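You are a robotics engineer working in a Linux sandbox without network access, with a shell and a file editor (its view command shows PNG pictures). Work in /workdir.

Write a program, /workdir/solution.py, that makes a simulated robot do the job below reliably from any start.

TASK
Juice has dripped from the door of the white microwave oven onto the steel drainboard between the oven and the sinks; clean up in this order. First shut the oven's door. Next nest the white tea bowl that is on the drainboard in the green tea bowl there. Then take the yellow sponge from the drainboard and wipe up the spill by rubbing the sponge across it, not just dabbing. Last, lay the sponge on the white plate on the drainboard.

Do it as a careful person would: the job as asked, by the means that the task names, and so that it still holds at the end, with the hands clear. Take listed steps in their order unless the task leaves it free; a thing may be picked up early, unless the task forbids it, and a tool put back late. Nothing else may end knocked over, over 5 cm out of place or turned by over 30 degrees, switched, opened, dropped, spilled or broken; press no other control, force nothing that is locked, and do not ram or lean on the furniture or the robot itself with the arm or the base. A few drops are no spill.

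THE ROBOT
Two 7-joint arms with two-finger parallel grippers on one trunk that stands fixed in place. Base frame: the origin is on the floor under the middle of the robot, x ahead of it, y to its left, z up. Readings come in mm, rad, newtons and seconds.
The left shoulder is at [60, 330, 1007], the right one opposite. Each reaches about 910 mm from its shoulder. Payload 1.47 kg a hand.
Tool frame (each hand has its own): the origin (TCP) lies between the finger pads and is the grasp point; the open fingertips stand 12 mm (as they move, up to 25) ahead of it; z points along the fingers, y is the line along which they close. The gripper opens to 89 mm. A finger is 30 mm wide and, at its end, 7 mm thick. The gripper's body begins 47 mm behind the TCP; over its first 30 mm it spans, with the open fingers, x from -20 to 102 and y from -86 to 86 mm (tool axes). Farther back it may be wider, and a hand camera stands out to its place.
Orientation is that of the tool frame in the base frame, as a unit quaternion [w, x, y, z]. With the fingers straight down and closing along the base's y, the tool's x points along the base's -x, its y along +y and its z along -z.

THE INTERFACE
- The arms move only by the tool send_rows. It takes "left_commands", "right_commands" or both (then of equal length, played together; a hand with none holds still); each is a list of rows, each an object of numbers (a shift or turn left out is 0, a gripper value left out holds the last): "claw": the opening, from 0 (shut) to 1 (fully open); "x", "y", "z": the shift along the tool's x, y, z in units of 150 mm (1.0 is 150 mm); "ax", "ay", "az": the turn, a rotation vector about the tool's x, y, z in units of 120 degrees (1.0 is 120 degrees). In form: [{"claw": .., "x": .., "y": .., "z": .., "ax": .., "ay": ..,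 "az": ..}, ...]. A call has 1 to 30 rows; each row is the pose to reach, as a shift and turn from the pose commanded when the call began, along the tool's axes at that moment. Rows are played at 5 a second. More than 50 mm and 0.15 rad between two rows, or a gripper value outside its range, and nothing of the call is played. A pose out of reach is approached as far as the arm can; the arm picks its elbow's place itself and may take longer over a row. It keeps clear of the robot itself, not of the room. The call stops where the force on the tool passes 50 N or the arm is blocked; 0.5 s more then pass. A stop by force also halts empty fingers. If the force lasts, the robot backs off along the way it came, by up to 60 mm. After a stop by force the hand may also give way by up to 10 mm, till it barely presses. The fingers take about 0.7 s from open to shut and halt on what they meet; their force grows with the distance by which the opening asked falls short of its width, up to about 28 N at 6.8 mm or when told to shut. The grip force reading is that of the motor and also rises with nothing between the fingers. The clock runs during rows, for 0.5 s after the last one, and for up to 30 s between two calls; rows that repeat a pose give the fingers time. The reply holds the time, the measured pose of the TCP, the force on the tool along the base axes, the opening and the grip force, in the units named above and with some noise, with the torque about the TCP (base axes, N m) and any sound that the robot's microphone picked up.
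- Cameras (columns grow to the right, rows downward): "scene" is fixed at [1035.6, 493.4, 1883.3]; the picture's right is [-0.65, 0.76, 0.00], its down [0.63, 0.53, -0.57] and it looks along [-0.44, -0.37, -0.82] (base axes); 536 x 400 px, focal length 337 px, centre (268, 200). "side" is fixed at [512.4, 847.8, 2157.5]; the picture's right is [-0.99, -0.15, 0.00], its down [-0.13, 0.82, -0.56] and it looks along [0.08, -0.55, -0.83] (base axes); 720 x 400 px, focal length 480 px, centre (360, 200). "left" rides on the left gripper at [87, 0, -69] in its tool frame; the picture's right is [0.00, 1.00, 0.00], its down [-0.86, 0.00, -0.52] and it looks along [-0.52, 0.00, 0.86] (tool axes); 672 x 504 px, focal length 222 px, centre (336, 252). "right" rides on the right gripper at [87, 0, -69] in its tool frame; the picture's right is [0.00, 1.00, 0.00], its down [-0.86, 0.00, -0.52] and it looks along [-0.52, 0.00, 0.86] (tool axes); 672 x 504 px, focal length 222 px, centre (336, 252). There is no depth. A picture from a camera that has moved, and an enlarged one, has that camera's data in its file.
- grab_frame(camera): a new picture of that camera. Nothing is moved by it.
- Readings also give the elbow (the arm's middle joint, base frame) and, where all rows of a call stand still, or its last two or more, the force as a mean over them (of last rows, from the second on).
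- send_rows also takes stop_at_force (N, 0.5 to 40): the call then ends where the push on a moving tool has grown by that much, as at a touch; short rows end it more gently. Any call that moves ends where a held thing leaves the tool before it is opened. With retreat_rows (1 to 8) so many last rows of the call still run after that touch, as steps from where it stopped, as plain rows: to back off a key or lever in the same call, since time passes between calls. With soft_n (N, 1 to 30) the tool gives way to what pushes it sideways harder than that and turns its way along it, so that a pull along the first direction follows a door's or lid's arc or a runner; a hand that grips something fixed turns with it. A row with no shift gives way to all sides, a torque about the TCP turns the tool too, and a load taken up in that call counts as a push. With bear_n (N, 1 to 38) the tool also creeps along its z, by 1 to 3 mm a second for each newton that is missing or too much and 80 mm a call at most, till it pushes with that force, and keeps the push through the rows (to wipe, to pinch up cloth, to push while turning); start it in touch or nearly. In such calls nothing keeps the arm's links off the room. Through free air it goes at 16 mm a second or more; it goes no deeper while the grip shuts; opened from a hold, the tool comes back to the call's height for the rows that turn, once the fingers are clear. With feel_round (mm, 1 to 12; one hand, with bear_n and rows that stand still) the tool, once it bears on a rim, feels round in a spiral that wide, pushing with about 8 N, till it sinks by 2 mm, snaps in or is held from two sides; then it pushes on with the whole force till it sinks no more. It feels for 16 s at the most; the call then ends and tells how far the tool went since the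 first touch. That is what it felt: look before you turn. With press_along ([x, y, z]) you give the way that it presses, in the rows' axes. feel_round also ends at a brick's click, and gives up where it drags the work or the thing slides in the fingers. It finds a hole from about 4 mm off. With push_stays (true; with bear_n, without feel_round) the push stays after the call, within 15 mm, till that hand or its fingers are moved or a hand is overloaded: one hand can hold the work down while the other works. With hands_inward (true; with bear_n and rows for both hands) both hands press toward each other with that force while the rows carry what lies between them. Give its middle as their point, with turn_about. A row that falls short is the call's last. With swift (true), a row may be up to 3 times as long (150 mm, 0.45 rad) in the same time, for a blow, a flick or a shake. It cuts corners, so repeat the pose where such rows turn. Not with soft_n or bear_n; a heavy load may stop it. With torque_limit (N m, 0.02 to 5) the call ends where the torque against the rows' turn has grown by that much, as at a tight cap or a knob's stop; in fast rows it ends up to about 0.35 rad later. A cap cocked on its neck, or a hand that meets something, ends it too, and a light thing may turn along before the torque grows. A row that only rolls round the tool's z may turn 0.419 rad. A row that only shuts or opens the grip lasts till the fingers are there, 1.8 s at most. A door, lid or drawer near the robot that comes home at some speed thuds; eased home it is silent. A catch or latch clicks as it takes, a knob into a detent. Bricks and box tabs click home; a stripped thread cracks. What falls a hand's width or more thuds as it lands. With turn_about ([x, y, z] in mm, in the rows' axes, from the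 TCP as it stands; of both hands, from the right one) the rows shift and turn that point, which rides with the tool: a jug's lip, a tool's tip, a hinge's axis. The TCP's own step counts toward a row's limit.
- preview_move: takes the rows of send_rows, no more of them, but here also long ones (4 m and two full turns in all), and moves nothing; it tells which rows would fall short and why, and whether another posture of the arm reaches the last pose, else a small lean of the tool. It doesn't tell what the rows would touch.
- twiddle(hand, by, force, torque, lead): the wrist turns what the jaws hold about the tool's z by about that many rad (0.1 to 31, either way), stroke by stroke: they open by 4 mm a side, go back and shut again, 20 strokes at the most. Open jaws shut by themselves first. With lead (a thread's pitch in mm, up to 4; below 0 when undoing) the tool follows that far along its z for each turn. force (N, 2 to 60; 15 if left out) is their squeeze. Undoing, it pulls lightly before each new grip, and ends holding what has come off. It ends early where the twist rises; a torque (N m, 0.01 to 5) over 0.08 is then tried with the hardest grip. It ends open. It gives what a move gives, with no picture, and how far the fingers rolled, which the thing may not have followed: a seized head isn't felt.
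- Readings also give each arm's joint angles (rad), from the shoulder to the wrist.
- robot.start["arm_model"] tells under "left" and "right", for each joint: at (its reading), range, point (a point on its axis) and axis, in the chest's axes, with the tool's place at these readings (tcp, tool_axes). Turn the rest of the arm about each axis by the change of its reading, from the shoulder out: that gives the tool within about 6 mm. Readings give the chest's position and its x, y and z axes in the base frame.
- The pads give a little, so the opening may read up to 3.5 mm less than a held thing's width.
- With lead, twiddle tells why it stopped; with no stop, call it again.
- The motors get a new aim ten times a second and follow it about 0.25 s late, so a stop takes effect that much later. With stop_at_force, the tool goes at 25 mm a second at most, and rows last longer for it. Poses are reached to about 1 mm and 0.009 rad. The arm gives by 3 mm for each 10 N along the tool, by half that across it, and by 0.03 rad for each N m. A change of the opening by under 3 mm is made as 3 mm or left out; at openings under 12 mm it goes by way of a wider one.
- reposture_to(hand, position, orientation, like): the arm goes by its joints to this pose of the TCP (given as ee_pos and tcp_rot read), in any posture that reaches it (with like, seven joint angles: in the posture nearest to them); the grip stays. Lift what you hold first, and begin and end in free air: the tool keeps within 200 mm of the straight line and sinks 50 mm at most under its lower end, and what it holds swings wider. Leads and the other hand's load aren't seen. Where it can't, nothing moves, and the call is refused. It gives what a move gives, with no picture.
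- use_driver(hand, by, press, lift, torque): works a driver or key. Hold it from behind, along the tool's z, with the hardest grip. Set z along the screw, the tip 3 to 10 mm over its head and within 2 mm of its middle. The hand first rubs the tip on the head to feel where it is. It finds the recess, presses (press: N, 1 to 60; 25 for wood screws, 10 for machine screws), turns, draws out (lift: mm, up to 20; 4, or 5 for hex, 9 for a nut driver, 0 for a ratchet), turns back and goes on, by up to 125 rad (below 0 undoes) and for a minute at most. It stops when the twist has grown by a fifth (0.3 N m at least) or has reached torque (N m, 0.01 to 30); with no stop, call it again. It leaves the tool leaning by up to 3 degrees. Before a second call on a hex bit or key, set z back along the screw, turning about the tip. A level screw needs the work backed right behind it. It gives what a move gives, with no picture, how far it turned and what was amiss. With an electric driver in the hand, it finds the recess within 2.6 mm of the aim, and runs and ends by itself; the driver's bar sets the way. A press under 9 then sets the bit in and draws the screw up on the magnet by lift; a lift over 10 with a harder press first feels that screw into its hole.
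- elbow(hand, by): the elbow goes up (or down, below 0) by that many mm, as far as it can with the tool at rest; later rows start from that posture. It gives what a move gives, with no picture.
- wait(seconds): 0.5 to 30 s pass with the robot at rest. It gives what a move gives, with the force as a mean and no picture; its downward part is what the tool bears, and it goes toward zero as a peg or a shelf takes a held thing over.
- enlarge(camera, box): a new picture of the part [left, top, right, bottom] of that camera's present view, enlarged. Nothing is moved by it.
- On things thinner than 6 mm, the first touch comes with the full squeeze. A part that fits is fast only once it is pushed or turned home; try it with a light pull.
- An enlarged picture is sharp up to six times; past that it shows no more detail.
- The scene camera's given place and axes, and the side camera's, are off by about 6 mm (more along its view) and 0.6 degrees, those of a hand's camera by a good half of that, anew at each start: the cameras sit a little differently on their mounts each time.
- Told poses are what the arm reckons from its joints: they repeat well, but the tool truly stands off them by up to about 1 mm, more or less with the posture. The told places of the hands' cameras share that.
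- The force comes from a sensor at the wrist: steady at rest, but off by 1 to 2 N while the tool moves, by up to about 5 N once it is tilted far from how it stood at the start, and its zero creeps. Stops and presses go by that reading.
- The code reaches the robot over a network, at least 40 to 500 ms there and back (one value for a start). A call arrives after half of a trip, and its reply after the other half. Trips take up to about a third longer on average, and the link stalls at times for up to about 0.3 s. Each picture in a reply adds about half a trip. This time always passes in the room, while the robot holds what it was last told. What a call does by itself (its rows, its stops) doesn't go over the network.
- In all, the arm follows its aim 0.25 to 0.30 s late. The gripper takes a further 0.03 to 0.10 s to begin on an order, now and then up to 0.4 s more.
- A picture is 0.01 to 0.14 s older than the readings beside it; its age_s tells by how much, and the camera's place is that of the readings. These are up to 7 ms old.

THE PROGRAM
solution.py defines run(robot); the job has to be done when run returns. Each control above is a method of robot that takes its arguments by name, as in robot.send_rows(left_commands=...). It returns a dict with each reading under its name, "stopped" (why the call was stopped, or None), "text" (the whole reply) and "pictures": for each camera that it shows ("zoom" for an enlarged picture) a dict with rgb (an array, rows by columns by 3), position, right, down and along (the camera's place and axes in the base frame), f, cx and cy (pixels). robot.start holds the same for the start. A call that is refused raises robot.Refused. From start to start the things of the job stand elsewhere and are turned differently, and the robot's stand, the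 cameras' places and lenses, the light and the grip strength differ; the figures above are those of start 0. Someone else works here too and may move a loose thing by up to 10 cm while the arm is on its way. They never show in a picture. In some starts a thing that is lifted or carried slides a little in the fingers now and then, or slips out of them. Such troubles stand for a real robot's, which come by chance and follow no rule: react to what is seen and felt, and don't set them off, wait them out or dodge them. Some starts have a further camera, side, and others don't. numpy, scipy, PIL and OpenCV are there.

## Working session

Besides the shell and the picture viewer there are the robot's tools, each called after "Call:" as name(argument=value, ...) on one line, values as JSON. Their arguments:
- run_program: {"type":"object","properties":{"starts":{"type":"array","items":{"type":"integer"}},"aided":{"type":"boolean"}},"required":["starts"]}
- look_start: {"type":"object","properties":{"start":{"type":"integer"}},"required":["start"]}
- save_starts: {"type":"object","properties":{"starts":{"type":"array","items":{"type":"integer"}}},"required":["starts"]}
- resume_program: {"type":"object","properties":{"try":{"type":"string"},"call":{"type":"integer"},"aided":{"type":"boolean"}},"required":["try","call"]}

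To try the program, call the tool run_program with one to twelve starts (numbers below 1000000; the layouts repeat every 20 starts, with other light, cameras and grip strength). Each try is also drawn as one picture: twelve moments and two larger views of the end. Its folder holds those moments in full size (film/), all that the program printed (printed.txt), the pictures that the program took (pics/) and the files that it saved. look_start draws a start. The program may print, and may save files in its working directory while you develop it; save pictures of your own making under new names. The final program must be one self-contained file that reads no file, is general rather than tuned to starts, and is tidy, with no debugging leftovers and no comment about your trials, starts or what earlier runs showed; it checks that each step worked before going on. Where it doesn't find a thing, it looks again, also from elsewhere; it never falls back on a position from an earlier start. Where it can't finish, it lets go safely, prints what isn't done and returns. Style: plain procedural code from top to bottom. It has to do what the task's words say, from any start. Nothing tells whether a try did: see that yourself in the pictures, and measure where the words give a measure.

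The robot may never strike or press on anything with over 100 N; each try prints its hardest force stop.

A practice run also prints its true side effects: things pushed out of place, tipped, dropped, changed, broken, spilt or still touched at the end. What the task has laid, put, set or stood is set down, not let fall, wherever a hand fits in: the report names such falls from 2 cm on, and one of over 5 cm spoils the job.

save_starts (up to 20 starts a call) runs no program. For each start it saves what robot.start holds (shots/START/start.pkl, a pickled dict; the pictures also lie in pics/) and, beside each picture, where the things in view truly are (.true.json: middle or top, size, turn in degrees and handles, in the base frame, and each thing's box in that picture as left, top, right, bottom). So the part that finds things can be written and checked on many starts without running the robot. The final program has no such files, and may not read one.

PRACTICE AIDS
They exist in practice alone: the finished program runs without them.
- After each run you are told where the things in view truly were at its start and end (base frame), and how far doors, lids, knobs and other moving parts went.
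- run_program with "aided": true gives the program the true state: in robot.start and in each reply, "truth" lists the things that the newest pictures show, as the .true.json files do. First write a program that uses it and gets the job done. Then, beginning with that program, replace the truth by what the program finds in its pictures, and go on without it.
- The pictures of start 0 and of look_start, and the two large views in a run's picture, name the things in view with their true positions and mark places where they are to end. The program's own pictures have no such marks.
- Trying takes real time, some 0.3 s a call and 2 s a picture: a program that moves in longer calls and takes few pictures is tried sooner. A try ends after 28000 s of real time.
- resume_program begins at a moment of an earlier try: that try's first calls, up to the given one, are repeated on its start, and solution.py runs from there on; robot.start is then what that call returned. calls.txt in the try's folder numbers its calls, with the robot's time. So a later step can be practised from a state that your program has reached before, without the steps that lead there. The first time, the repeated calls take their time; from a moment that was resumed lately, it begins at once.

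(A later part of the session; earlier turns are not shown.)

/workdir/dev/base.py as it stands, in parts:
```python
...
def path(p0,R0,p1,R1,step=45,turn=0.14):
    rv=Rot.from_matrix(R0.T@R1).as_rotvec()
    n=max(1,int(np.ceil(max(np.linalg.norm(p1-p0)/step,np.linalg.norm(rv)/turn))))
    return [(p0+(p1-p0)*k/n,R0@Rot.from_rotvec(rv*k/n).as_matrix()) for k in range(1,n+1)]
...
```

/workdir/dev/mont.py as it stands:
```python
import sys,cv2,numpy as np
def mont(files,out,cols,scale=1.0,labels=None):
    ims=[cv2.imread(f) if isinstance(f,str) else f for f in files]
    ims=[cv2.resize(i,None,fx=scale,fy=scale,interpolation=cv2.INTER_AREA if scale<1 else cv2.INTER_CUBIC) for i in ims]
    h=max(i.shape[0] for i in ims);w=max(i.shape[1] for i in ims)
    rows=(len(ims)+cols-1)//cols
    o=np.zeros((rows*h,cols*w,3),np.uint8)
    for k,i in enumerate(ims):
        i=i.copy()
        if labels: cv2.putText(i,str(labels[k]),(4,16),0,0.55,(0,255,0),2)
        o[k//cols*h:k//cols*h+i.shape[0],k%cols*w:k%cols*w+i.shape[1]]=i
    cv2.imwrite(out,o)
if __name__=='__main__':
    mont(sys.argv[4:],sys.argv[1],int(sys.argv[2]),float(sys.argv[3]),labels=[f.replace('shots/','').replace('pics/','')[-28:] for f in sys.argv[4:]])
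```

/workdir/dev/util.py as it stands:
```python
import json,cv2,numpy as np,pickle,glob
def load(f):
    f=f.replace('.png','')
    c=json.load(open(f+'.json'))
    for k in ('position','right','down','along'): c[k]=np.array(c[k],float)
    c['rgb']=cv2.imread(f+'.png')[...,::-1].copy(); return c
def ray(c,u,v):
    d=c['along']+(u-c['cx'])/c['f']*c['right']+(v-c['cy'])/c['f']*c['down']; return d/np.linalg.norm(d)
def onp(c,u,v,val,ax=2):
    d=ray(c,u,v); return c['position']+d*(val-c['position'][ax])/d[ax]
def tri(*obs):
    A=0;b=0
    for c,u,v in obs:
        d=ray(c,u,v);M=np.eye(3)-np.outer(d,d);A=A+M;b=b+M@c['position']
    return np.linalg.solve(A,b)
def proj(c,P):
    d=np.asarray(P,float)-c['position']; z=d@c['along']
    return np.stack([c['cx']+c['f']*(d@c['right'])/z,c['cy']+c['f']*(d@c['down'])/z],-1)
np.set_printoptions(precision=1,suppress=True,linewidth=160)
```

```bash
cd /workdir; mkdir -p src; cat > src/1_head.py <<'E'
"""Shut the oven, nest the tea bowls, wipe up the juice and lay the sponge on the plate.

Lengths are in mm, angles in degrees and forces in N, all in the base frame.
The right hand shuts the door, the left hand does the rest. Things are found with the hand cameras.
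"""
import cv2
import numpy as np
from scipy import ndimage, optimize
from scipy.spatial.transform import Rotation

# Measures of the kitchen's things.
BOARD_Z = 850.0
OVEN_TOP_Z, OVEN_WIDTH, OVEN_DEPTH = 1072.0, 448.0, 320.0
DOOR_WIDTH, DOOR_THICKNESS = 343.0, 28.0
BOARD_FROM_HINGE = np.array([[-235.0, 45.0], [255.0, 668.0]])  # clear steel, short of the sink and the bottles
BOWL_RADIUS, BOWL_HEIGHT, BOWL_WALL_LEAN, NEST_STEP = 55.5, 53.0, 22.0, 12.0
PLATE_RADIUS, PLATE_HEIGHT, PLATE_FLOOR = 97.0, 28.0, 11.0
SPONGE_SIZE = np.array([96.0, 61.0, 35.0])

# Measures of the robot.
FULL_GAP = 89.0
ARM_SPAN = (215.0, 638.0)  # from the shoulder to the wrist
WRIST_BEHIND, WRIST_ASIDE = 247.0, 76.0  # from the TCP to the wrist

UP = np.array([0.0, 0.0, 1.0])


class Unfinished(Exception):
    """A step cannot be completed."""


# ---------------------------------------------------------------- geometry

def towards(heading):
    """The level unit vector with this heading."""
    angle = np.radians(heading)
    return np.stack([np.cos(angle), np.sin(angle), np.zeros_like(angle)], -1)


def heading_of(vector):
    return float(np.degrees(np.arctan2(vector[1], vector[0])))


def spot(place, z):
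    return np.array([place[0], place[1], z], float)


def apart(a, b):
    """The level distance between two places."""
    return np.linalg.norm(np.asarray(a)[..., :2] - np.asarray(b)[..., :2], axis=-1)


def spin(angle):
    return Rotation.from_euler("z", angle, degrees=True).as_matrix()


def aim(heading, tilt, roll=0.0):
    """Tool axes for fingers tilted from straight down toward a heading; without roll the camera is on top."""
    tilted = Rotation.from_euler("ZY", [heading, -tilt], degrees=True).as_matrix()
    return tilted @ np.diag([1.0, -1.0, -1.0]) @ spin(roll)


def fingertip(gap):
    """How far the fingertips stand ahead of the TCP; they swing on 55 mm links."""
    return float(np.sqrt(55.0 ** 2 - (gap / 2 - 9.0) ** 2)) - 30.0


def lattice(*axes):
    return np.stack(np.meshgrid(*axes, indexing="ij"), -1).reshape(-1, len(axes)).astype(float)


E
cat > src/3_vision.py <<'E'
# ---------------------------------------------------------------- pictures

def project(picture, points):
    """Pixels and depths of points."""
    offset = points - picture["position"]
    depth = offset @ picture["along"]
    flat = np.stack([offset @ picture["right"], offset @ picture["down"]], -1) / np.maximum(depth, 1.0)[..., None]
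    return picture["f"] * flat + [picture["cx"], picture["cy"]], depth


def unproject(picture, pixels, z):
    """Where the rays through these pixels meet the height z."""
    flat = (np.asarray(pixels, float) - [picture["cx"], picture["cy"]]) / picture["f"]
    rays = picture["along"] + flat[..., :1] * picture["right"] + flat[..., 1:] * picture["down"]
    return picture["position"] + rays * (z - picture["position"][2]) / np.minimum(rays[..., 2:], -1e-3)


def sample(image, pixels):
    """The image's values at these pixels; zero outside it."""
    column, row = np.floor(pixels[..., 0]).astype(int), np.floor(pixels[..., 1]).astype(int)
    inside = (column >= 0) & (column < image.shape[1]) & (row >= 0) & (row < image.shape[0])
    values = image[row * inside, column * inside]
    return values * inside.reshape(inside.shape + (1,) * (image.ndim - 2))


def hide(picture, points):
    """Leave out of the picture what a convex solid with these corners covers."""
    pixels, depth = project(picture, points)
    if (depth > 5).all():
        cv2.fillConvexPoly(picture["free"], cv2.convexHull(np.round(pixels).astype(np.int32)), 0)


def prepare(picture, pose, gap):
    """Add to a hand camera's picture its colours, its edges and the part that the gripper leaves free."""
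    rgb = cv2.GaussianBlur(np.asarray(picture["rgb"], np.float32) / 255, (0, 0), 0.9)
    lab = cv2.cvtColor(rgb, cv2.COLOR_RGB2Lab)
    slope = np.stack([cv2.Sobel(lab, cv2.CV_32F, 1, 0), cv2.Sobel(lab, cv2.CV_32F, 0, 1)], -1) / 8
    channel = np.linalg.norm(slope, axis=-1).argmax(-1)
    slope = np.take_along_axis(slope, channel[..., None, None], 2)[:, :, 0]
    picture = dict(picture, rgb=rgb, lab=lab, slope=slope, free=np.zeros(lab.shape[:2], np.uint8))
    picture["free"][2:-2, 2:-2] = 1

    position, axes = pose
    half, tip = gap / 2, fingertip(gap)
    finger = lattice([-19, 19], [half - 4, half + 12], [tip + 4, tip - 40])
    root = lattice([-19, 19], [half - 4, half + 22], [tip - 28, tip - 60])
    links = np.vstack([lattice([-19, 19], [half - 4, half + 20], [tip - 48]), lattice([-19, 19], [0, 88], [-72])])
    for part in (finger, root, links):
        for side in (1, -1):
            hide(picture, position + (part * [1, side, 1]) @ axes.T)
    picture["free"][int(picture["cy"] + 0.77 * picture["f"]):] = 0

    steps = (slope * 40).astype(np.int16)
    edges = cv2.Canny(steps[..., 0].copy(), steps[..., 1].copy(), 24, 56, L2gradient=True) > 0
    way = np.degrees(np.arctan2(slope[..., 1], slope[..., 0]))
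    picture["edge_distance"] = np.stack([
        ndimage.distance_transform_edt(~(edges & (np.abs((way - 22.5 * k + 90) % 180 - 90) < 22)))
        for k in range(8)], -1).astype(np.float32)
    return picture


def outline_in(picture, points, tangents):
    """An outline's pixels, its normals in the picture, the size of a pixel there and what of it is in view."""
    pixels, depth = project(picture, points)
    step = project(picture, points + tangents)[0] - pixels
    normals = step[..., ::-1] * [-1, 1] / (np.linalg.norm(step, axis=-1, keepdims=True) + 1e-9)
    return pixels, normals, depth / picture["f"], (sample(picture["free"], pixels) > 0) & (depth > 20)


def edge_match(pictures, points, tangents, slack):
    """How well outlines lie on the pictures' edges, from 0 to 1, with slack in mm."""
    hits, seen = 0.0, 0.0
    for picture in pictures:
        pixels, normals, scale, visible = outline_in(picture, points, tangents)
        way = np.round(np.degrees(np.arctan2(normals[..., 1], normals[..., 0])) / 22.5).astype(int) % 8
        column, row = (pixels[..., 0] * visible).astype(int), (pixels[..., 1] * visible).astype(int)
        miss = picture["edge_distance"][row, column, way] / np.maximum(slack / np.maximum(scale, 0.01), 2.5)
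        hits += (np.clip(1 - miss ** 2, 0, 1) * visible).sum(-1)
        seen += visible.sum(-1)
    return hits / np.maximum(seen, 0.4 * points.shape[-2])


def best_shifts(pictures, outline, shifts, slack):
    """The edge match of an outline at each of many shifts."""
    points, tangents = outline
    return np.concatenate([edge_match(pictures, shifts[k:k + 2000, None] + points, tangents, slack)
                           for k in range(0, len(shifts), 2000)])


def fit_outline(pictures, shape, guess, spread, reaches=(7, 4, 2.5)):
    """Pull the outline shape(values) onto the nearby edges. Gives the values and their edge match."""
    guess = np.array(guess, float)
    values = guess
    for reach in reaches:
        targets = []
        for picture in pictures:
            pixels, normals, scale, visible = outline_in(picture, *shape(values))
            steps = np.linspace(-1, 1, 21)
            offsets = np.maximum(reach / np.maximum(scale, 0.01), 2.0)[:, None] * steps
            probes = pixels[:, None] + offsets[..., None] * normals[:, None]
            where = [probes[..., 1] - 0.5, probes[..., 0] - 0.5]
            slope = np.stack([ndimage.map_coordinates(picture["slope"][..., k], where, order=1) for k in (0, 1)], -1)
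            across = np.abs((slope * normals[:, None]).sum(-1))
            across *= (across > 0.85 * np.linalg.norm(slope, axis=-1)) * (1 - 0.5 * steps ** 2)
            best = across.argmax(1)
            use = visible & (across.max(1) > 0.5) & (best > 0) & (best < len(steps) - 1)
            targets.append((picture, use, probes[np.arange(len(best)), best][use], normals[use]))

        def misses(trial):
            points = shape(trial)[0]
            gaps = [((project(picture, points[use])[0] - edge) * normals).sum(-1)
                    for picture, use, edge, normals in targets]
            return np.concatenate(gaps + [(trial - guess) / spread])

        values = optimize.least_squares(misses, values, loss="soft_l1", f_scale=0.7).x
    return values, float(edge_match(pictures, *shape(values), slack=3.0))


# ---------------------------------------------------------------- finding the oven

def line_outline(lines):
    """Points every 12 mm along level lines at the oven's top, with their tangents."""
    points, tangents = [], []
    for start, end in np.array(lines, float):
        length = np.linalg.norm(end - start)
        count = max(2, round(length / 12))
        points += [spot(start + (end - start) * (k + 0.5) / count, OVEN_TOP_Z) for k in range(count)]
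        tangents += [spot((end - start) / length, 0)] * count
    return np.array(points), np.array(tangents)


OVEN_BODY = line_outline([((30, 0), (OVEN_DEPTH, 0)), ((0, -OVEN_WIDTH), (OVEN_DEPTH, -OVEN_WIDTH)),
                          ((30, 0), (30, -OVEN_WIDTH)), ((0, -DOOR_WIDTH - 3), (0, -OVEN_WIDTH))])
OVEN_DOOR = line_outline([((0, 0), (0, -DOOR_WIDTH)), ((DOOR_THICKNESS, 0), (DOOR_THICKNESS, -DOOR_WIDTH)),
                          ((0, -DOOR_WIDTH), (DOOR_THICKNESS, -DOOR_WIDTH)), ((0, 0), (DOOR_THICKNESS, 0))])


def placed(outline, place, yaw):
    return outline[0] @ spin(yaw).T + spot(place, 0), outline[1] @ spin(yaw).T


def oven_outline(oven):
    """The top edges of an oven given as hinge x, hinge y, yaw and the door's opening."""
    parts = placed(OVEN_BODY, oven, oven[2]), placed(OVEN_DOOR, oven, oven[2] - oven[3])
    return np.vstack([part[0] for part in parts]), np.vstack([part[1] for part in parts])


def find_oven(picture):
    shifts = lattice(np.arange(540, 900, 8), np.arange(-600, 300, 8), [0])
    guesses = []
    for yaw in range(-15, 16, 3):
        points, tangents = placed(OVEN_BODY, (0, 0), yaw)
        match = best_shifts([picture], (points[::2], tangents[::2]), shifts, 9.0)
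        guesses += [(match[k], *shifts[k, :2], yaw) for k in np.argsort(-match)[:3]]
    fits = []
    for _, *body in sorted(guesses, reverse=True)[:5]:
        body = fit_outline([picture], lambda v: placed(OVEN_BODY, v, v[2]), body, [20, 20, 5])[0]
        opening = max(np.arange(0, 100, 0.5),
                      key=lambda a: edge_match([picture], *placed(OVEN_DOOR, body, body[2] - a), 6.0))
        oven = fit_outline([picture], oven_outline, [*body, opening], [20, 20, 5, 5], (4, 2.5))[0]
        fits.append((edge_match([picture], *placed(OVEN_BODY, oven, oven[2]), 3.0),
                     edge_match([picture], *placed(OVEN_DOOR, oven, oven[2] - oven[3]), 3.0), oven))
    body_match, door_match, oven = max(fits, key=lambda fit: fit[0] + fit[1])
    print("DBG oven", np.round(oven, 1), round(body_match, 2), round(door_match, 2))
    return oven if body_match > 0.55 and door_match > 0.45 else None


def board_bounds(oven):
    """The lowest and highest x and y of the clear part of the drainboard."""
    return oven[:2] + BOARD_FROM_HINGE


# ---------------------------------------------------------------- finding bowls and the plate

def rim_axes(rim):
    """The axes of a rim given as x, y, z and, if it leans, its turns about x and y."""
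    return Rotation.from_rotvec([*rim[3:], 0], degrees=True).as_matrix() if len(rim) > 3 else np.eye(3)


def rim_outline(rim, radius, count=72):
    angles, axes = np.linspace(0, 360, count, endpoint=False), rim_axes(rim)
    return np.asarray(rim[:3]) + radius * towards(angles) @ axes.T, towards(angles + 90) @ axes.T


def fit_rim(pictures, guess, radius, spread, reaches=(7, 4, 2.5)):
    return fit_outline(pictures, lambda rim: rim_outline(rim, radius), guess, spread, reaches)


def find_rims(pictures, radius, heights, bounds, least_match=0.62):
    """The level rims of this radius within the bounds, at about one of the heights, the clearest first."""
    shifts = lattice(np.arange(bounds[0][0], bounds[1][0], 5), np.arange(bounds[0][1], bounds[1][1], 5), heights)
    match = best_shifts(pictures, rim_outline((0, 0, 0), radius, 32), shifts, 7.0)
    fits = []
    while match.max() > 0.55 and len(fits) < 12:
        guess = shifts[match.argmax()]
        match[np.linalg.norm(shifts - guess, axis=1) < 11] = 0
        match[(apart(shifts, guess) < 25) & (shifts[:, 2] == guess[2])] = 0
        fits.append(fit_rim(pictures, guess, radius, [20, 20, 8 if len(pictures) > 1 else 0.05], (5, 3, 2)))
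    rims = []
    for rim, quality in sorted(fits, key=lambda fit: -fit[1]):
        if quality > least_match and all(apart(rim, other) > radius for other in rims):
            print("DBG rim", radius, np.round(rim, 1), round(quality, 2))
            rims.append(rim)
    return rims


def wall_colour(pictures, rim):
    """'green', 'white' or 'other' for the outer wall under a rim; None if too little of it is in view."""
    ways = towards(np.arange(0, 360, 5.0))
    wall = np.vstack([rim[:3] + radius * ways - drop * UP for radius, drop in ((51, 14), (48.5, 20), (46, 25), (42, 31))])
    normals = np.tile(0.88 * ways - 0.47 * UP, (4, 1))
    colours = []
    for picture in pictures:
        view = picture["position"] - wall
        pixels, depth = project(picture, wall)
        facing = (normals * view).sum(-1) > 0.2 * np.linalg.norm(view, axis=-1)
        use = facing & (depth > 20) & (sample(picture["free"], pixels) > 0)
        colours.append(sample(picture["rgb"], pixels[use]) / cast_of(picture))
    colours = np.vstack(colours)
    if len(colours) < 25:
        return None
    red, green, blue = (colours / (colours.mean(1, keepdims=True) + 0.02)).T
    greenish = np.mean((green - red > 0.15) & (green - blue > 0.1))
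    bluish = np.mean(blue - np.maximum(red, green) > 0.25)
    print("DBG wall", np.round(rim[:3]), len(colours), round(greenish, 2), round(bluish, 2), np.median(colours, 0).round(2))
    return "green" if greenish > 0.3 else "white" if greenish < 0.12 and bluish < 0.45 else "other"


def cast_of(picture):
    """The picture's colour cast, from its greyish parts."""
    rgb = picture["rgb"][::4, ::4][picture["free"][::4, ::4] > 0]
    light = rgb.mean(1, keepdims=True)
    return np.median((rgb / (light + 1e-3))[(light[:, 0] > 0.15) & (light[:, 0] < 0.85)], axis=0)


E
cat > dev/tv.py <<'E'
import sys,json,glob,time,pickle; sys.path.insert(0,'dev')
import util, numpy as np, cv2
from mont import mont
ns={}
exec(open('src/1_head.py').read()+open('src/3_vision.py').read(),ns); globals().update(ns)
CAM=np.array([[0,1,0],[-.8557,0,-.5175],[-.5175,0,.8557]])
def loadp(f,gap=0):
    c=util.load(f); C=np.array([c['right'],c['down'],c['along']]); R=C.T@CAM
    p=c['position']-R@np.array([87,0,-69.]); return prepare(c,(p,R),gap)
def truth(n):
    th={}
    for f in sorted(glob.glob(f'shots/{n%20}/pics/*.true.json')):
        for t in json.load(open(f))['things']: th.setdefault(t['name'],{})[tuple(t['centre'])]=t
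    return {k:list(v.values()) for k,v in th.items()}
def draw(pic,*outlines,scale=1):
    im=(pic['rgb'][...,::-1]*255).astype(np.uint8).copy(); im[pic['free']==0]=im[pic['free']==0]//2+np.array([60,0,0],np.uint8)
    im=cv2.resize(im,None,fx=scale,fy=scale)
    for o in outlines:
        for u,v in project(pic,o)[0]*scale: cv2.circle(im,(int(u),int(v)),1,(0,0,255),-1)
    return im
def sets():
    for d in sorted(glob.glob('runs/00[89]_start*')):
        n=int(d.split('start')[1]); fs=[f for f in sorted(glob.glob(d+'/pics/*.png')) if '/000_' not in f]
        yield n,[loadp(f,g) for f,g in zip(fs,(0,89,0,0))],truth(n)
if __name__=='__main__':
    for n,(r,low,a,b),T in sets():
        t=time.time(); print('==',n,T['microwave door'][0]['pivot'],[x['centre'][:2] for x in T['tea bowl']],T['plate'][0]['centre'])
        o=find_oven(r); B=board_bounds(o)+[[-20,-20],[20,20]]
        rims=find_rims([a,b],BOWL_RADIUS,[903,915,927],B)
        print([wall_colour([low,a],x) for x in rims])
        pl=find_rims([a,b],PLATE_RADIUS,[878],B); print('t',round(time.time()-t,1))
    O=[rim_outline(x,BOWL_RADIUS)[0] for x in rims]+[rim_outline(x,PLATE_RADIUS)[0] for x in pl]
    mont([draw(r,oven_outline(o)[0]),draw(low,*O),draw(a,*O),draw(b,*O)],'dev/m1.png',2)
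E
python3 dev/tv.py
```

```text
== 23 [724.0, -247.0, 940.0] [[582.0, -114.0], [780.0, 96.0]] [623.0, 329.0, 864.0]
DBG oven [ 725.4 -245.6   -0.5   30. ] 0.71 0.95
DBG rim 55.5 [ 578.7 -108.8  908.8] 0.91
DBG rim 55.5 [775.9  95.2 908.3] 0.87
DBG rim 55.5 [950.5 -97.4 933.7] 0.83
DBG wall [ 579. -109.  909.] 84 0.0 0.0 [0.4 0.4 0.4]
DBG wall [776.  95. 908.] 123 0.3 0.0 [0.2 0.2 0.2]
DBG wall [950. -97. 934.] 189 0.0 0.0 [0.3 0.3 0.3]
['white', 'green', 'white']
DBG rim 97.0 [623.5 326.6 882.8] 0.89
t 1.2
== 36 [724.0, -197.0, 940.0] [[568.0, -88.0], [886.0, 180.0]] [604.0, 335.0, 864.0]
DBG oven [ 720.2 -196.7    0.1   30.1] 0.89 0.9
DBG rim 55.5 [884.1 180.1 906.9] 0.9
DBG rim 55.5 [570.2 -85.7 903.8] 0.89
DBG rim 55.5 [958.3 -47.2 929.3] 0.89
DBG wall [884. 180. 907.] 168 0.38 0.0 [0.2 0.2 0.2]
DBG wall [570. -86. 904.] 80 0.0 0.0 [0.4 0.4 0.4]
DBG wall [958. -47. 929.] 188 0.0 0.0 [0.3 0.3 0.3]
['green', 'white', 'white']
DBG rim 97.0 [605.9 333.7 881.6] 0.9
t 1.3
== 21 [724.0, -147.0, 940.0] [[705.0, 185.0], [886.0, 190.0]] [593.0, 388.0, 864.0]
DBG oven [ 724.9 -510.     1.3   -0.1] 0.68 0.52
DBG rim 55.5 [963.6   2.9 930.2] 0.82
DBG rim 55.5 [ 729.3 -496.   914.6] 0.75
DBG rim 55.5 [713.4 181.4 899.5] 0.67
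DBG wall [964.   3. 930.] 188 0.0 0.0 [0.3 0.3 0.3]
DBG wall [ 729. -496.  915.] 155 0.0 0.0 [0.1 0.1 0.1]
DBG wall [713. 181. 900.] 88 0.0 0.0 [0.3 0.3 0.3]
['white', 'white', 'white']
t 1.1
== 22 [724.0, -197.0, 940.0] [[539.0, -65.0], [830.0, 110.0]] [679.0, 356.0, 864.0]
DBG oven [757.5 251.7   1.    0.9] 0.72 0.48
DBG rim 55.5 [986.2 891.9 913.4] 0.62
DBG wall [986. 892. 913.] 162 0.0 0.0 [0.2 0.2 0.1]
['white']
DBG rim 97.0 [676.  354.7 882.1] 0.82
t 1.2
== 25 [724.0, -197.0, 940.0] [[661.0, 132.0], [830.0, 110.0]] [635.0, 366.0, 864.0]
DBG oven [ 723.7 -196.5   -0.5   30. ] 0.93 0.89
DBG rim 55.5 [829.2 106.8 903.8] 0.89
DBG rim 55.5 [662.4 127.6 902.3] 0.88
DBG rim 55.5 [958.1 -51.  928.8] 0.82
DBG wall [829. 107. 904.] 145 0.23 0.0 [0.2 0.3 0.2]
DBG wall [662. 128. 902.] 82 0.0 0.0 [0.3 0.3 0.3]
DBG wall [958. -51. 929.] 188 0.0 0.0 [0.3 0.3 0.3]
['other', 'white', 'white']
DBG rim 97.0 [636.9 360.7 877.5] 0.85
t 1.1
== 26 [724.0, -97.0, 940.0] [[591.0, 155.0], [807.0, 297.0]] [621.0, 423.0, 864.0]
DBG oven [ 669.6 -556.1    0.2    1.5] 0.62 0.4Traceback (most recent call last):
  File "/workdir/dev/tv.py", line 28, in <module>
    o=find_oven(r); B=board_bounds(o)+[[-20,-20],[20,20]]
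                      ~~~~~~~~~~~~^^^
  File "<string>", line 241, in board_bounds
TypeError: 'NoneType' object is not subscriptable
```

View /workdir/dev/m1.png

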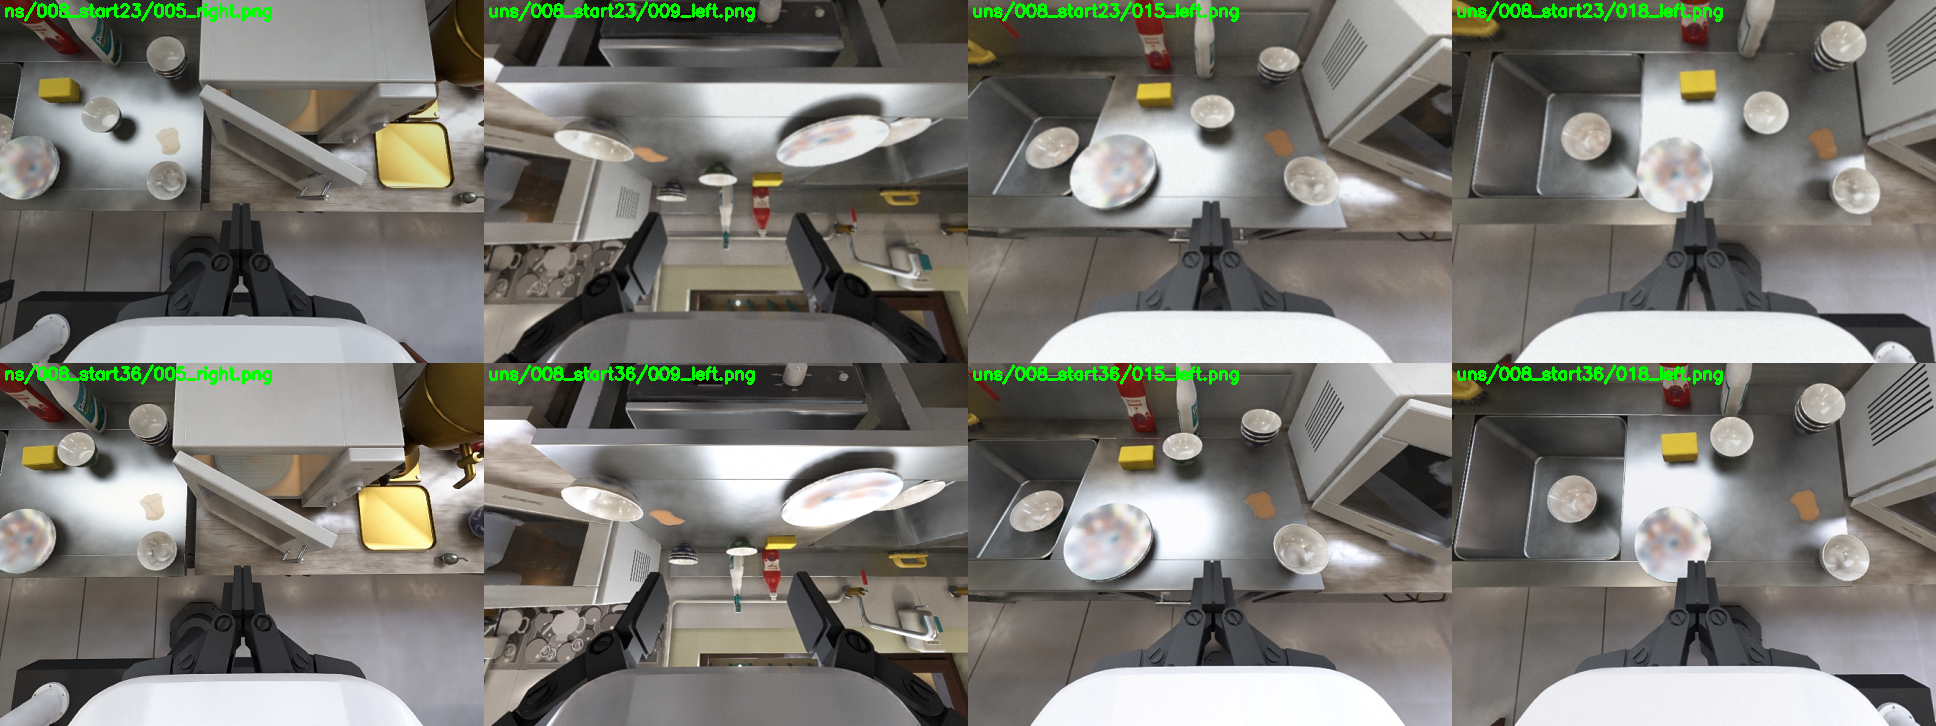

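```bash
cd /workdir; cat > dev/t.py <<'E'
from tv import *
ims=[]
for n,(r,low,a,b),T in sets():
    print(n,[round(float(np.median(np.linalg.norm(p['slope'],axis=-1))),2) for p in (r,low,a,b)])
    if n in(21,26):
        pv=T['microwave door'][0]['pivot']
        ims+=[draw(r,oven_outline([pv[0],pv[1],0,30])[0]),cv2.cvtColor(((r['edge_distance'].min(-1)==0)*255).astype(np.uint8),cv2.COLOR_GRAY2BGR),draw(low)]
mont(ims,'dev/m1.png',3,0.9)
E
PYTHONPATH=dev python3 dev/t.py
```

```text
Traceback (most recent call last):
  File "/workdir/dev/t.py", line 1, in <module>
    from tv import *
  File "/workdir/dev/tv.py", line 2, in <module>
    import util, numpy as np, cv2
  File "/workdir/dev/util.py", line 1, in <module>
    import json,cv2,numpy as np,pickle,glob
ModuleNotFoundError: No module named 'cv2'
```

View /workdir/dev/m1.png

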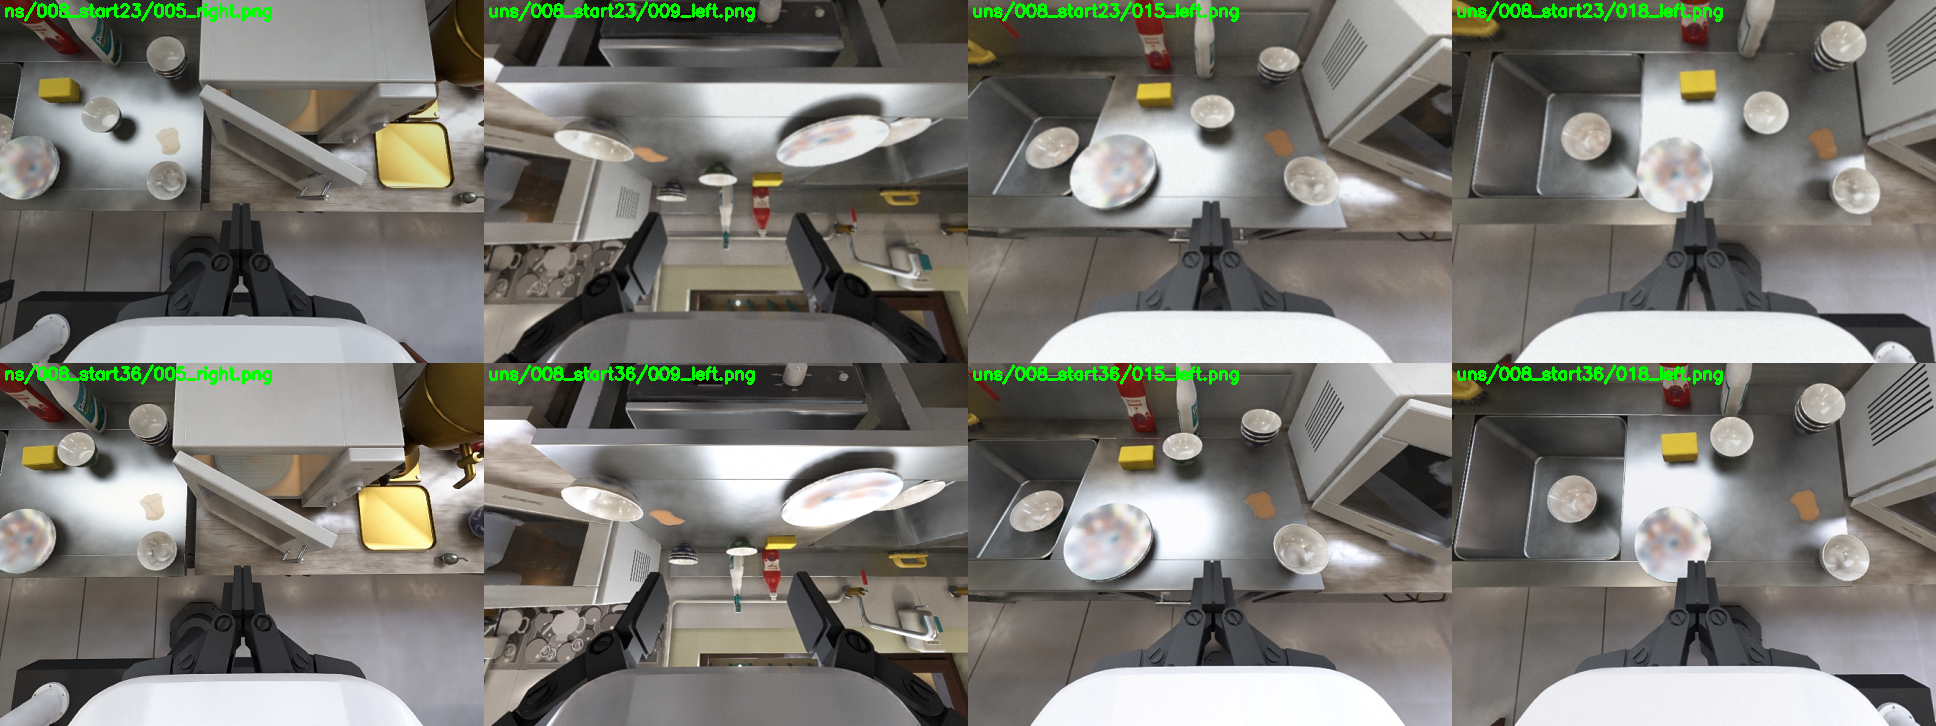

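```bash
cd /workdir; python3 dev/t.py
```

```text
23 [0.39, 0.64, 0.53, 0.52]
36 [0.43, 0.53, 0.42, 0.41]
21 [0.44, 0.46, 0.4, 0.38]
22 [0.45, 0.58, 0.46, 0.47]
25 [0.53, 0.49, 0.41, 0.39]
26 [0.62, 0.59, 0.48, 0.47]
27 [0.38, 0.57, 0.44, 0.43]
29 [0.47, 0.62, 0.49, 0.48]
31 [0.48, 0.65, 0.56, 0.55]
38 [0.41, 0.58, 0.43, 0.43]
```

View /workdir/dev/m1.png

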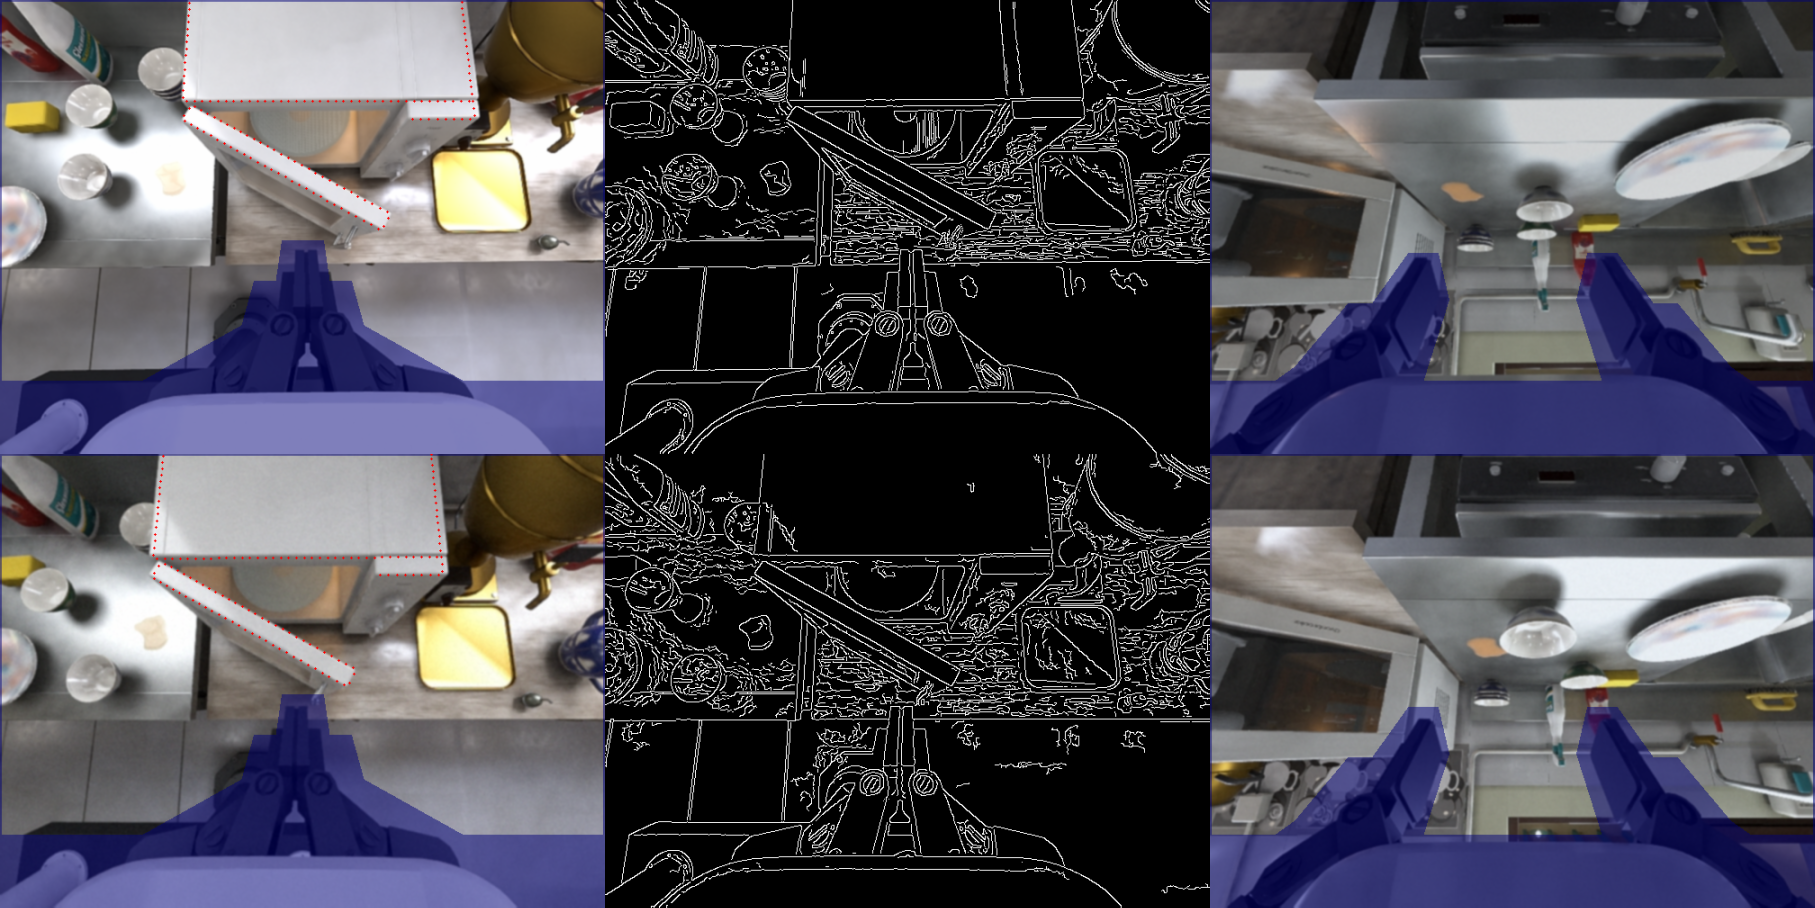

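```bash
cd /workdir; python3 - <<'E'
s=open('src/3_vision.py').read()
s=s.replace("""    slope = np.stack([cv2.Sobel(lab, cv2.CV_32F, 1, 0), cv2.Sobel(lab, cv2.CV_32F, 0, 1)], -1) / 8
""","""    detail = lab - 0.7 * cv2.GaussianBlur(lab, (0, 0), 5)
    slope = np.stack([cv2.Sobel(detail, cv2.CV_32F, 1, 0), cv2.Sobel(detail, cv2.CV_32F, 0, 1)], -1) / 8
""")
s=s.replace("24, 56, L2","36, 80, L2")
s=s.replace("def edge_match(pictures, points, tangents, slack):","def edge_match(pictures, points, tangents, slack, in_view=0.4):")
s=s.replace("np.maximum(seen, 0.4 * points.shape[-2])","np.maximum(seen, in_view * points.shape[-2])")
a=s.index("def find_oven"); b=s.index("def board_bounds")
s=s[:a]+'''def find_oven(picture):
    """The oven as a plain white top with the right edges, and the door along its own edges; else None."""
    plain_white = (picture["lab"][..., 0] > 45) & (np.hypot(picture["lab"][..., 1], picture["lab"][..., 2]) < 25)
    plain_white = plain_white & (picture["edge_distance"].min(-1) > 2) & (picture["free"] > 0)
    top = lattice(np.linspace(55, 190, 4), np.linspace(-30, 30 - OVEN_WIDTH, 8), [OVEN_TOP_Z])
    places = lattice(np.arange(540, 900, 7), np.arange(-600, 300, 7), [0])
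    guesses = []
    for yaw in np.arange(-15, 16, 2.5):
        shifts = places[sample(plain_white, project(picture, places[:, None] + top @ spin(yaw).T)[0]).mean(1) > 0.6]
        if len(shifts):
            match = best_shifts([picture], placed(OVEN_BODY, (0, 0), yaw), shifts, 9.0)
            guesses += [(match[k], *shifts[k, :2], yaw) for k in np.argsort(-match)[:4]]
    fits = []
    for _, *body in sorted(guesses, reverse=True)[:8]:
        body = fit_outline([picture], lambda v: placed(OVEN_BODY, v, v[2]), body, [20, 20, 5])[0]
        opening = max(np.arange(0, 100, 0.5),
                      key=lambda a: edge_match([picture], *placed(OVEN_DOOR, body, body[2] - a), 6.0))
        oven = fit_outline([picture], oven_outline, [*body, opening], [20, 20, 5, 5], (4, 2.5))[0]
        body_match = edge_match([picture], *placed(OVEN_BODY, oven, oven[2]), 4.0, 0.8)
        door_match = edge_match([picture], *placed(OVEN_DOOR, oven, oven[2] - oven[3]), 4.0, 0.8)
        if body_match > 0.55 and door_match > 0.45:
            fits.append((body_match + door_match, oven, round(body_match, 2), round(door_match, 2)))
    print("DBG oven", [(np.round(f[1], 1), f[2:]) for f in sorted(fits, key=lambda fit: -fit[0])[:1]])
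    return max(fits, key=lambda fit: fit[0])[1] if fits else None


'''+s[b:]
s=s.replace('''    wall = np.vstack([rim[:3] + radius * ways - drop * UP for radius, drop in ((51, 14), (48.5, 20), (46, 25), (42, 31))])
''','''    shape = np.vstack([radius * ways - drop * UP for radius, drop in ((52, 11), (50, 16), (48, 21), (45, 26))])
''')
s=s.replace('''        view = picture["position"] - wall
''','''        wall = fit_rim([picture], rim[:3], BOWL_RADIUS, [4, 4, 4])[0] + shape
        view = picture["position"] - wall
''')
s=s.replace('np.median(colours, 0).round(2))','(np.median(colours, 0)*100).round(), np.percentile(green-np.maximum(red,blue),[25,50,75])*100)')
open('src/3_vision.py','w').write(s)
E
python3 dev/tv.py 2>&1 | sed 's/np.float64//g; s/DBG //; s/array//' | awk '{printf "%s%s", ($1=="=="?"\n":" | "), $0}'
```

```text
== 23 [724.0, -247.0, 940.0] [[582.0, -114.0], [780.0, 96.0]] [623.0, 329.0, 864.0] | oven [(([ 723.8, -252.4,   -0. ,   30.9]), ((0.84), (0.85)))] | rim 55.5 [ 578.7 -108.5  909.1] 0.91 | rim 55.5 [768.   94.2 915.1] 0.9 | rim 55.5 [951.2 -97.9 933.5] 0.84 | wall [ 579. -108.  909.] 82 0.0 0.0 [35. 35. 36.] [-4.5 -2.3 -1. ] | wall [768.  94. 915.] 119 0.31 0.0 [20. 21. 18.] [ 2.7  9.  16.1] | wall [951. -98. 933.] 186 0.0 0.0 [31. 30. 30.] [-4.7 -3.  -2.2] | ['white', 'green', 'white'] | rim 97.0 [623.4 327.  882.5] 0.89 | t 1.3
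== 36 [724.0, -197.0, 940.0] [[568.0, -88.0], [886.0, 180.0]] [604.0, 335.0, 864.0] | oven [(([ 719.7, -197. ,    0.2,   30.1]), ((0.91), (0.93)))] | rim 55.5 [884.3 180.  906.7] 0.9 | rim 55.5 [570.  -85.6 904.4] 0.89 | rim 55.5 [957.2 -46.4 930.1] 0.89 | wall [884. 180. 907.] 167 0.37 0.0 [19. 22. 19.] [ 5.4 10.  17.4] | wall [570. -86. 904.] 76 0.0 0.0 [41. 42. 44.] [-5.2 -1.8 -0.5] | wall [957. -46. 930.] 188 0.0 0.0 [33. 33. 34.] [-6.8 -5.1 -3.7] | ['green', 'white', 'white'] | rim 97.0 [606.  333.7 881.6] 0.89 | t 1.3
== 21 [724.0, -147.0, 940.0] [[705.0, 185.0], [886.0, 190.0]] [593.0, 388.0, 864.0] | oven [(([ 725.2, -150.1,    0.1,   30.4]), ((0.86), (0.9)))] | rim 55.5 [880.2 188.3 912.4] 0.89 | rim 55.5 [709.9 184.9 906.1] 0.87 | rim 55.5 [963.6   2.9 930.2] 0.84 | wall [880. 188. 912.] 169 0.11 0.0 [29. 31. 29.] [0.1 1.8 8.4] | wall [710. 185. 906.] 90 0.0 0.0 [49. 48. 47.] [-2.5 -1.6 -0.7] | wall [964.   3. 930.] 184 0.0 0.0 [25. 24. 25.] [-6.9 -4.5 -2.8] | ['white', 'white', 'white'] | rim 97.0 [597.5 386.9 882.8] 0.87 | t 1.3
== 22 [724.0, -197.0, 940.0] [[539.0, -65.0], [830.0, 110.0]] [679.0, 356.0, 864.0] | oven [(([ 724.4, -195.7,    0.2,   30.2]), ((0.74), (0.96)))] | rim 55.5 [532.8 -62.9 907.6] 0.89 | rim 55.5 [956.7 -51.7 927.6] 0.86 | rim 55.5 [824.5 109.4 905.7] 0.85 | wall [533. -63. 908.] 71 0.0 0.0 [42. 42. 44.] [-6.2 -1.9 -1.1] | wall [957. -52. 928.] 188 0.0 0.0 [32. 32. 33.] [-5.7 -4.  -2.9] | wall [825. 109. 906.] 145 0.28 0.0 [21. 24. 21.] [ 4.3  8.8 15. ] | ['white', 'white', 'other'] | rim 97.0 [675.9 355.3 881.8] 0.8 | t 1.4
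== 25 [724.0, -197.0, 940.0] [[661.0, 132.0], [830.0, 110.0]] [635.0, 366.0, 864.0] | oven [(([ 723.6, -196.6,   -0.5,   30. ]), ((0.94), (0.92)))] | rim 55.5 [661.8 127.5 902.9] 0.89 | rim 55.5 [829.2 106.7 903.8] 0.89 | rim 55.5 [977.4 -61.  915.8] 0.84 | wall [662. 127. 903.] 80 0.0 0.0 [35. 35. 35.] [-2.3 -1.2 -0.4] | wall [829. 107. 904.] 145 0.21 0.0 [25. 27. 24.] [ 2.   5.7 12.3] | wall [977. -61. 916.] 188 0.0 0.0 [35. 34. 35.] [-5.9 -4.2 -2.8] | ['white', 'other', 'white'] | rim 97.0 [636.9 360.6 877.6] 0.84 | t 1.3
== 26 [724.0, -97.0, 940.0] [[591.0, 155.0], [807.0, 297.0]] [621.0, 423.0, 864.0] | oven [(([729. , -98.2,  -0.4,  30.8]), ((0.62), (0.86)))] | rim 55.5 [805.4 293.8 905.9] 0.91 | rim 55.5 [590.5 152.2 904.9] 0.9 | rim 55.5 [977.4  43.4 915.7] 0.88 | wall [805. 294. 906.] 154 0.32 0.0 [21. 23. 21.] [ 3.9  8.  14.7] | wall [590. 152. 905.] 69 0.0 0.0 [34. 34. 35.] [-4.9 -1.7 -0.6] | wall [977.  43. 916.] 180 0.0 0.0 [26. 25. 26.] [-6.9 -4.6 -3. ] | ['green', 'white', 'white'] | rim 97.0 [621.7 419.1 880.7] 0.9 | t 1.3
== 27 [724.0, -97.0, 940.0] [[614.0, 175.0], [893.0, 223.0]] [696.0, 468.0, 864.0] | oven [(([724.9, -98. ,  -0.5,  29.9]), ((0.86), (0.96)))] | rim 55.5 [890.8 226.  908.8] 0.91 | rim 55.5 [978.7  48.1 915.7] 0.91 | rim 55.5 [614.4 177.3 905.7] 0.89 | wall [891. 226. 909.] 168 0.35 0.0 [26. 29. 25.] [ 3.9  9.6 19.2] | wall [979.  48. 916.] 180 0.0 0.0 [35. 34. 35.] [-8.7 -5.4 -3.7] | wall [614. 177. 906.] 76 0.0 0.0 [44. 43. 43.] [-2.5 -0.9 -0.3] | ['green', 'white', 'white'] | rim 97.0 [696.1 470.7 885.3] 0.81 | t 1.3
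== 29 [724.0, -147.0, 940.0] [[537.0, 171.0], [714.0, 188.0]] [603.0, 409.0, 864.0] | oven [(([ 726.7, -139.1,    0.2,   30.1]), ((0.72), (0.95)))] | rim 55.5 [712.2 189.6 906.2] 0.9 | rim 55.5 [955.4   3.7 930. ] 0.87 | rim 55.5 [536.8 173.5 904.2] 0.86 | wall [712. 190. 906.] 89 0.34 0.0 [27. 29. 26.] [ 2.1  9.  16.8] | wall [955.   4. 930.] 181 0.0 0.0 [34. 34. 35.] [-5.  -3.6 -2.5] | wall [537. 173. 904.] 49 0.0 0.0 [49. 50. 51.] [-4.6 -2.2 -1.2] | ['green', 'white', 'white'] | rim 97.0 [603.3 410.1 882.9] 0.91 | t 1.4
== 31 [724.0, -197.0, 940.0] [[552.0, 13.0], [773.0, 89.0]] [630.0, 281.0, 864.0] | oven [(([ 729.7, -196.3,   -0.8,   30. ]), ((0.74), (0.95)))] | rim 55.5 [954.1 -46.5 928.5] 0.93 | rim 55.5 [771.1  91.2 905.3] 0.92 | rim 55.5 [552.2  16.4 903.9] 0.91 | wall [954. -46. 928.] 188 0.0 0.01 [30. 30. 32.] [-10.3  -6.6  -4.4] | wall [771.  91. 905.] 111 0.32 0.0 [22. 27. 22.] [ 4.   8.5 16.6] | wall [552.  16. 904.] 60 0.0 0.0 [44. 44. 45.] [-4.3 -2.  -0.5] | ['white', 'green', 'white'] | rim 97.0 [631.6 282.6 882.7] 0.85 | t 1.4
== 38 [724.0, -147.0, 940.0] [[562.0, 20.0], [728.0, 160.0]] [700.0, 368.0, 864.0] | oven [(([ 729.5, -142.2,   -0.6,   30. ]), ((0.7), (0.95)))] | rim 55.5 [560.4  20.4 901.8] 0.91 | rim 55.5 [725.2 157.2 902. ] 0.9 | rim 55.5 [952.6  -0.9 926.1] 0.88 | wall [560.  20. 902.] 65 0.0 0.0 [44. 45. 45.] [-2.6 -1.1 -0.4] | wall [725. 157. 902.] 92 0.3 0.0 [24. 27. 23.] [ 3.2  8.7 15.5] | wall [953.  -1. 926.] 184 0.0 0.0 [33. 32. 33.] [-6.4 -5.  -3.4] | ['white', 'green', 'white'] | rim 97.0 [699.1 363.5 880. ] 0.87 | t 1.3
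```

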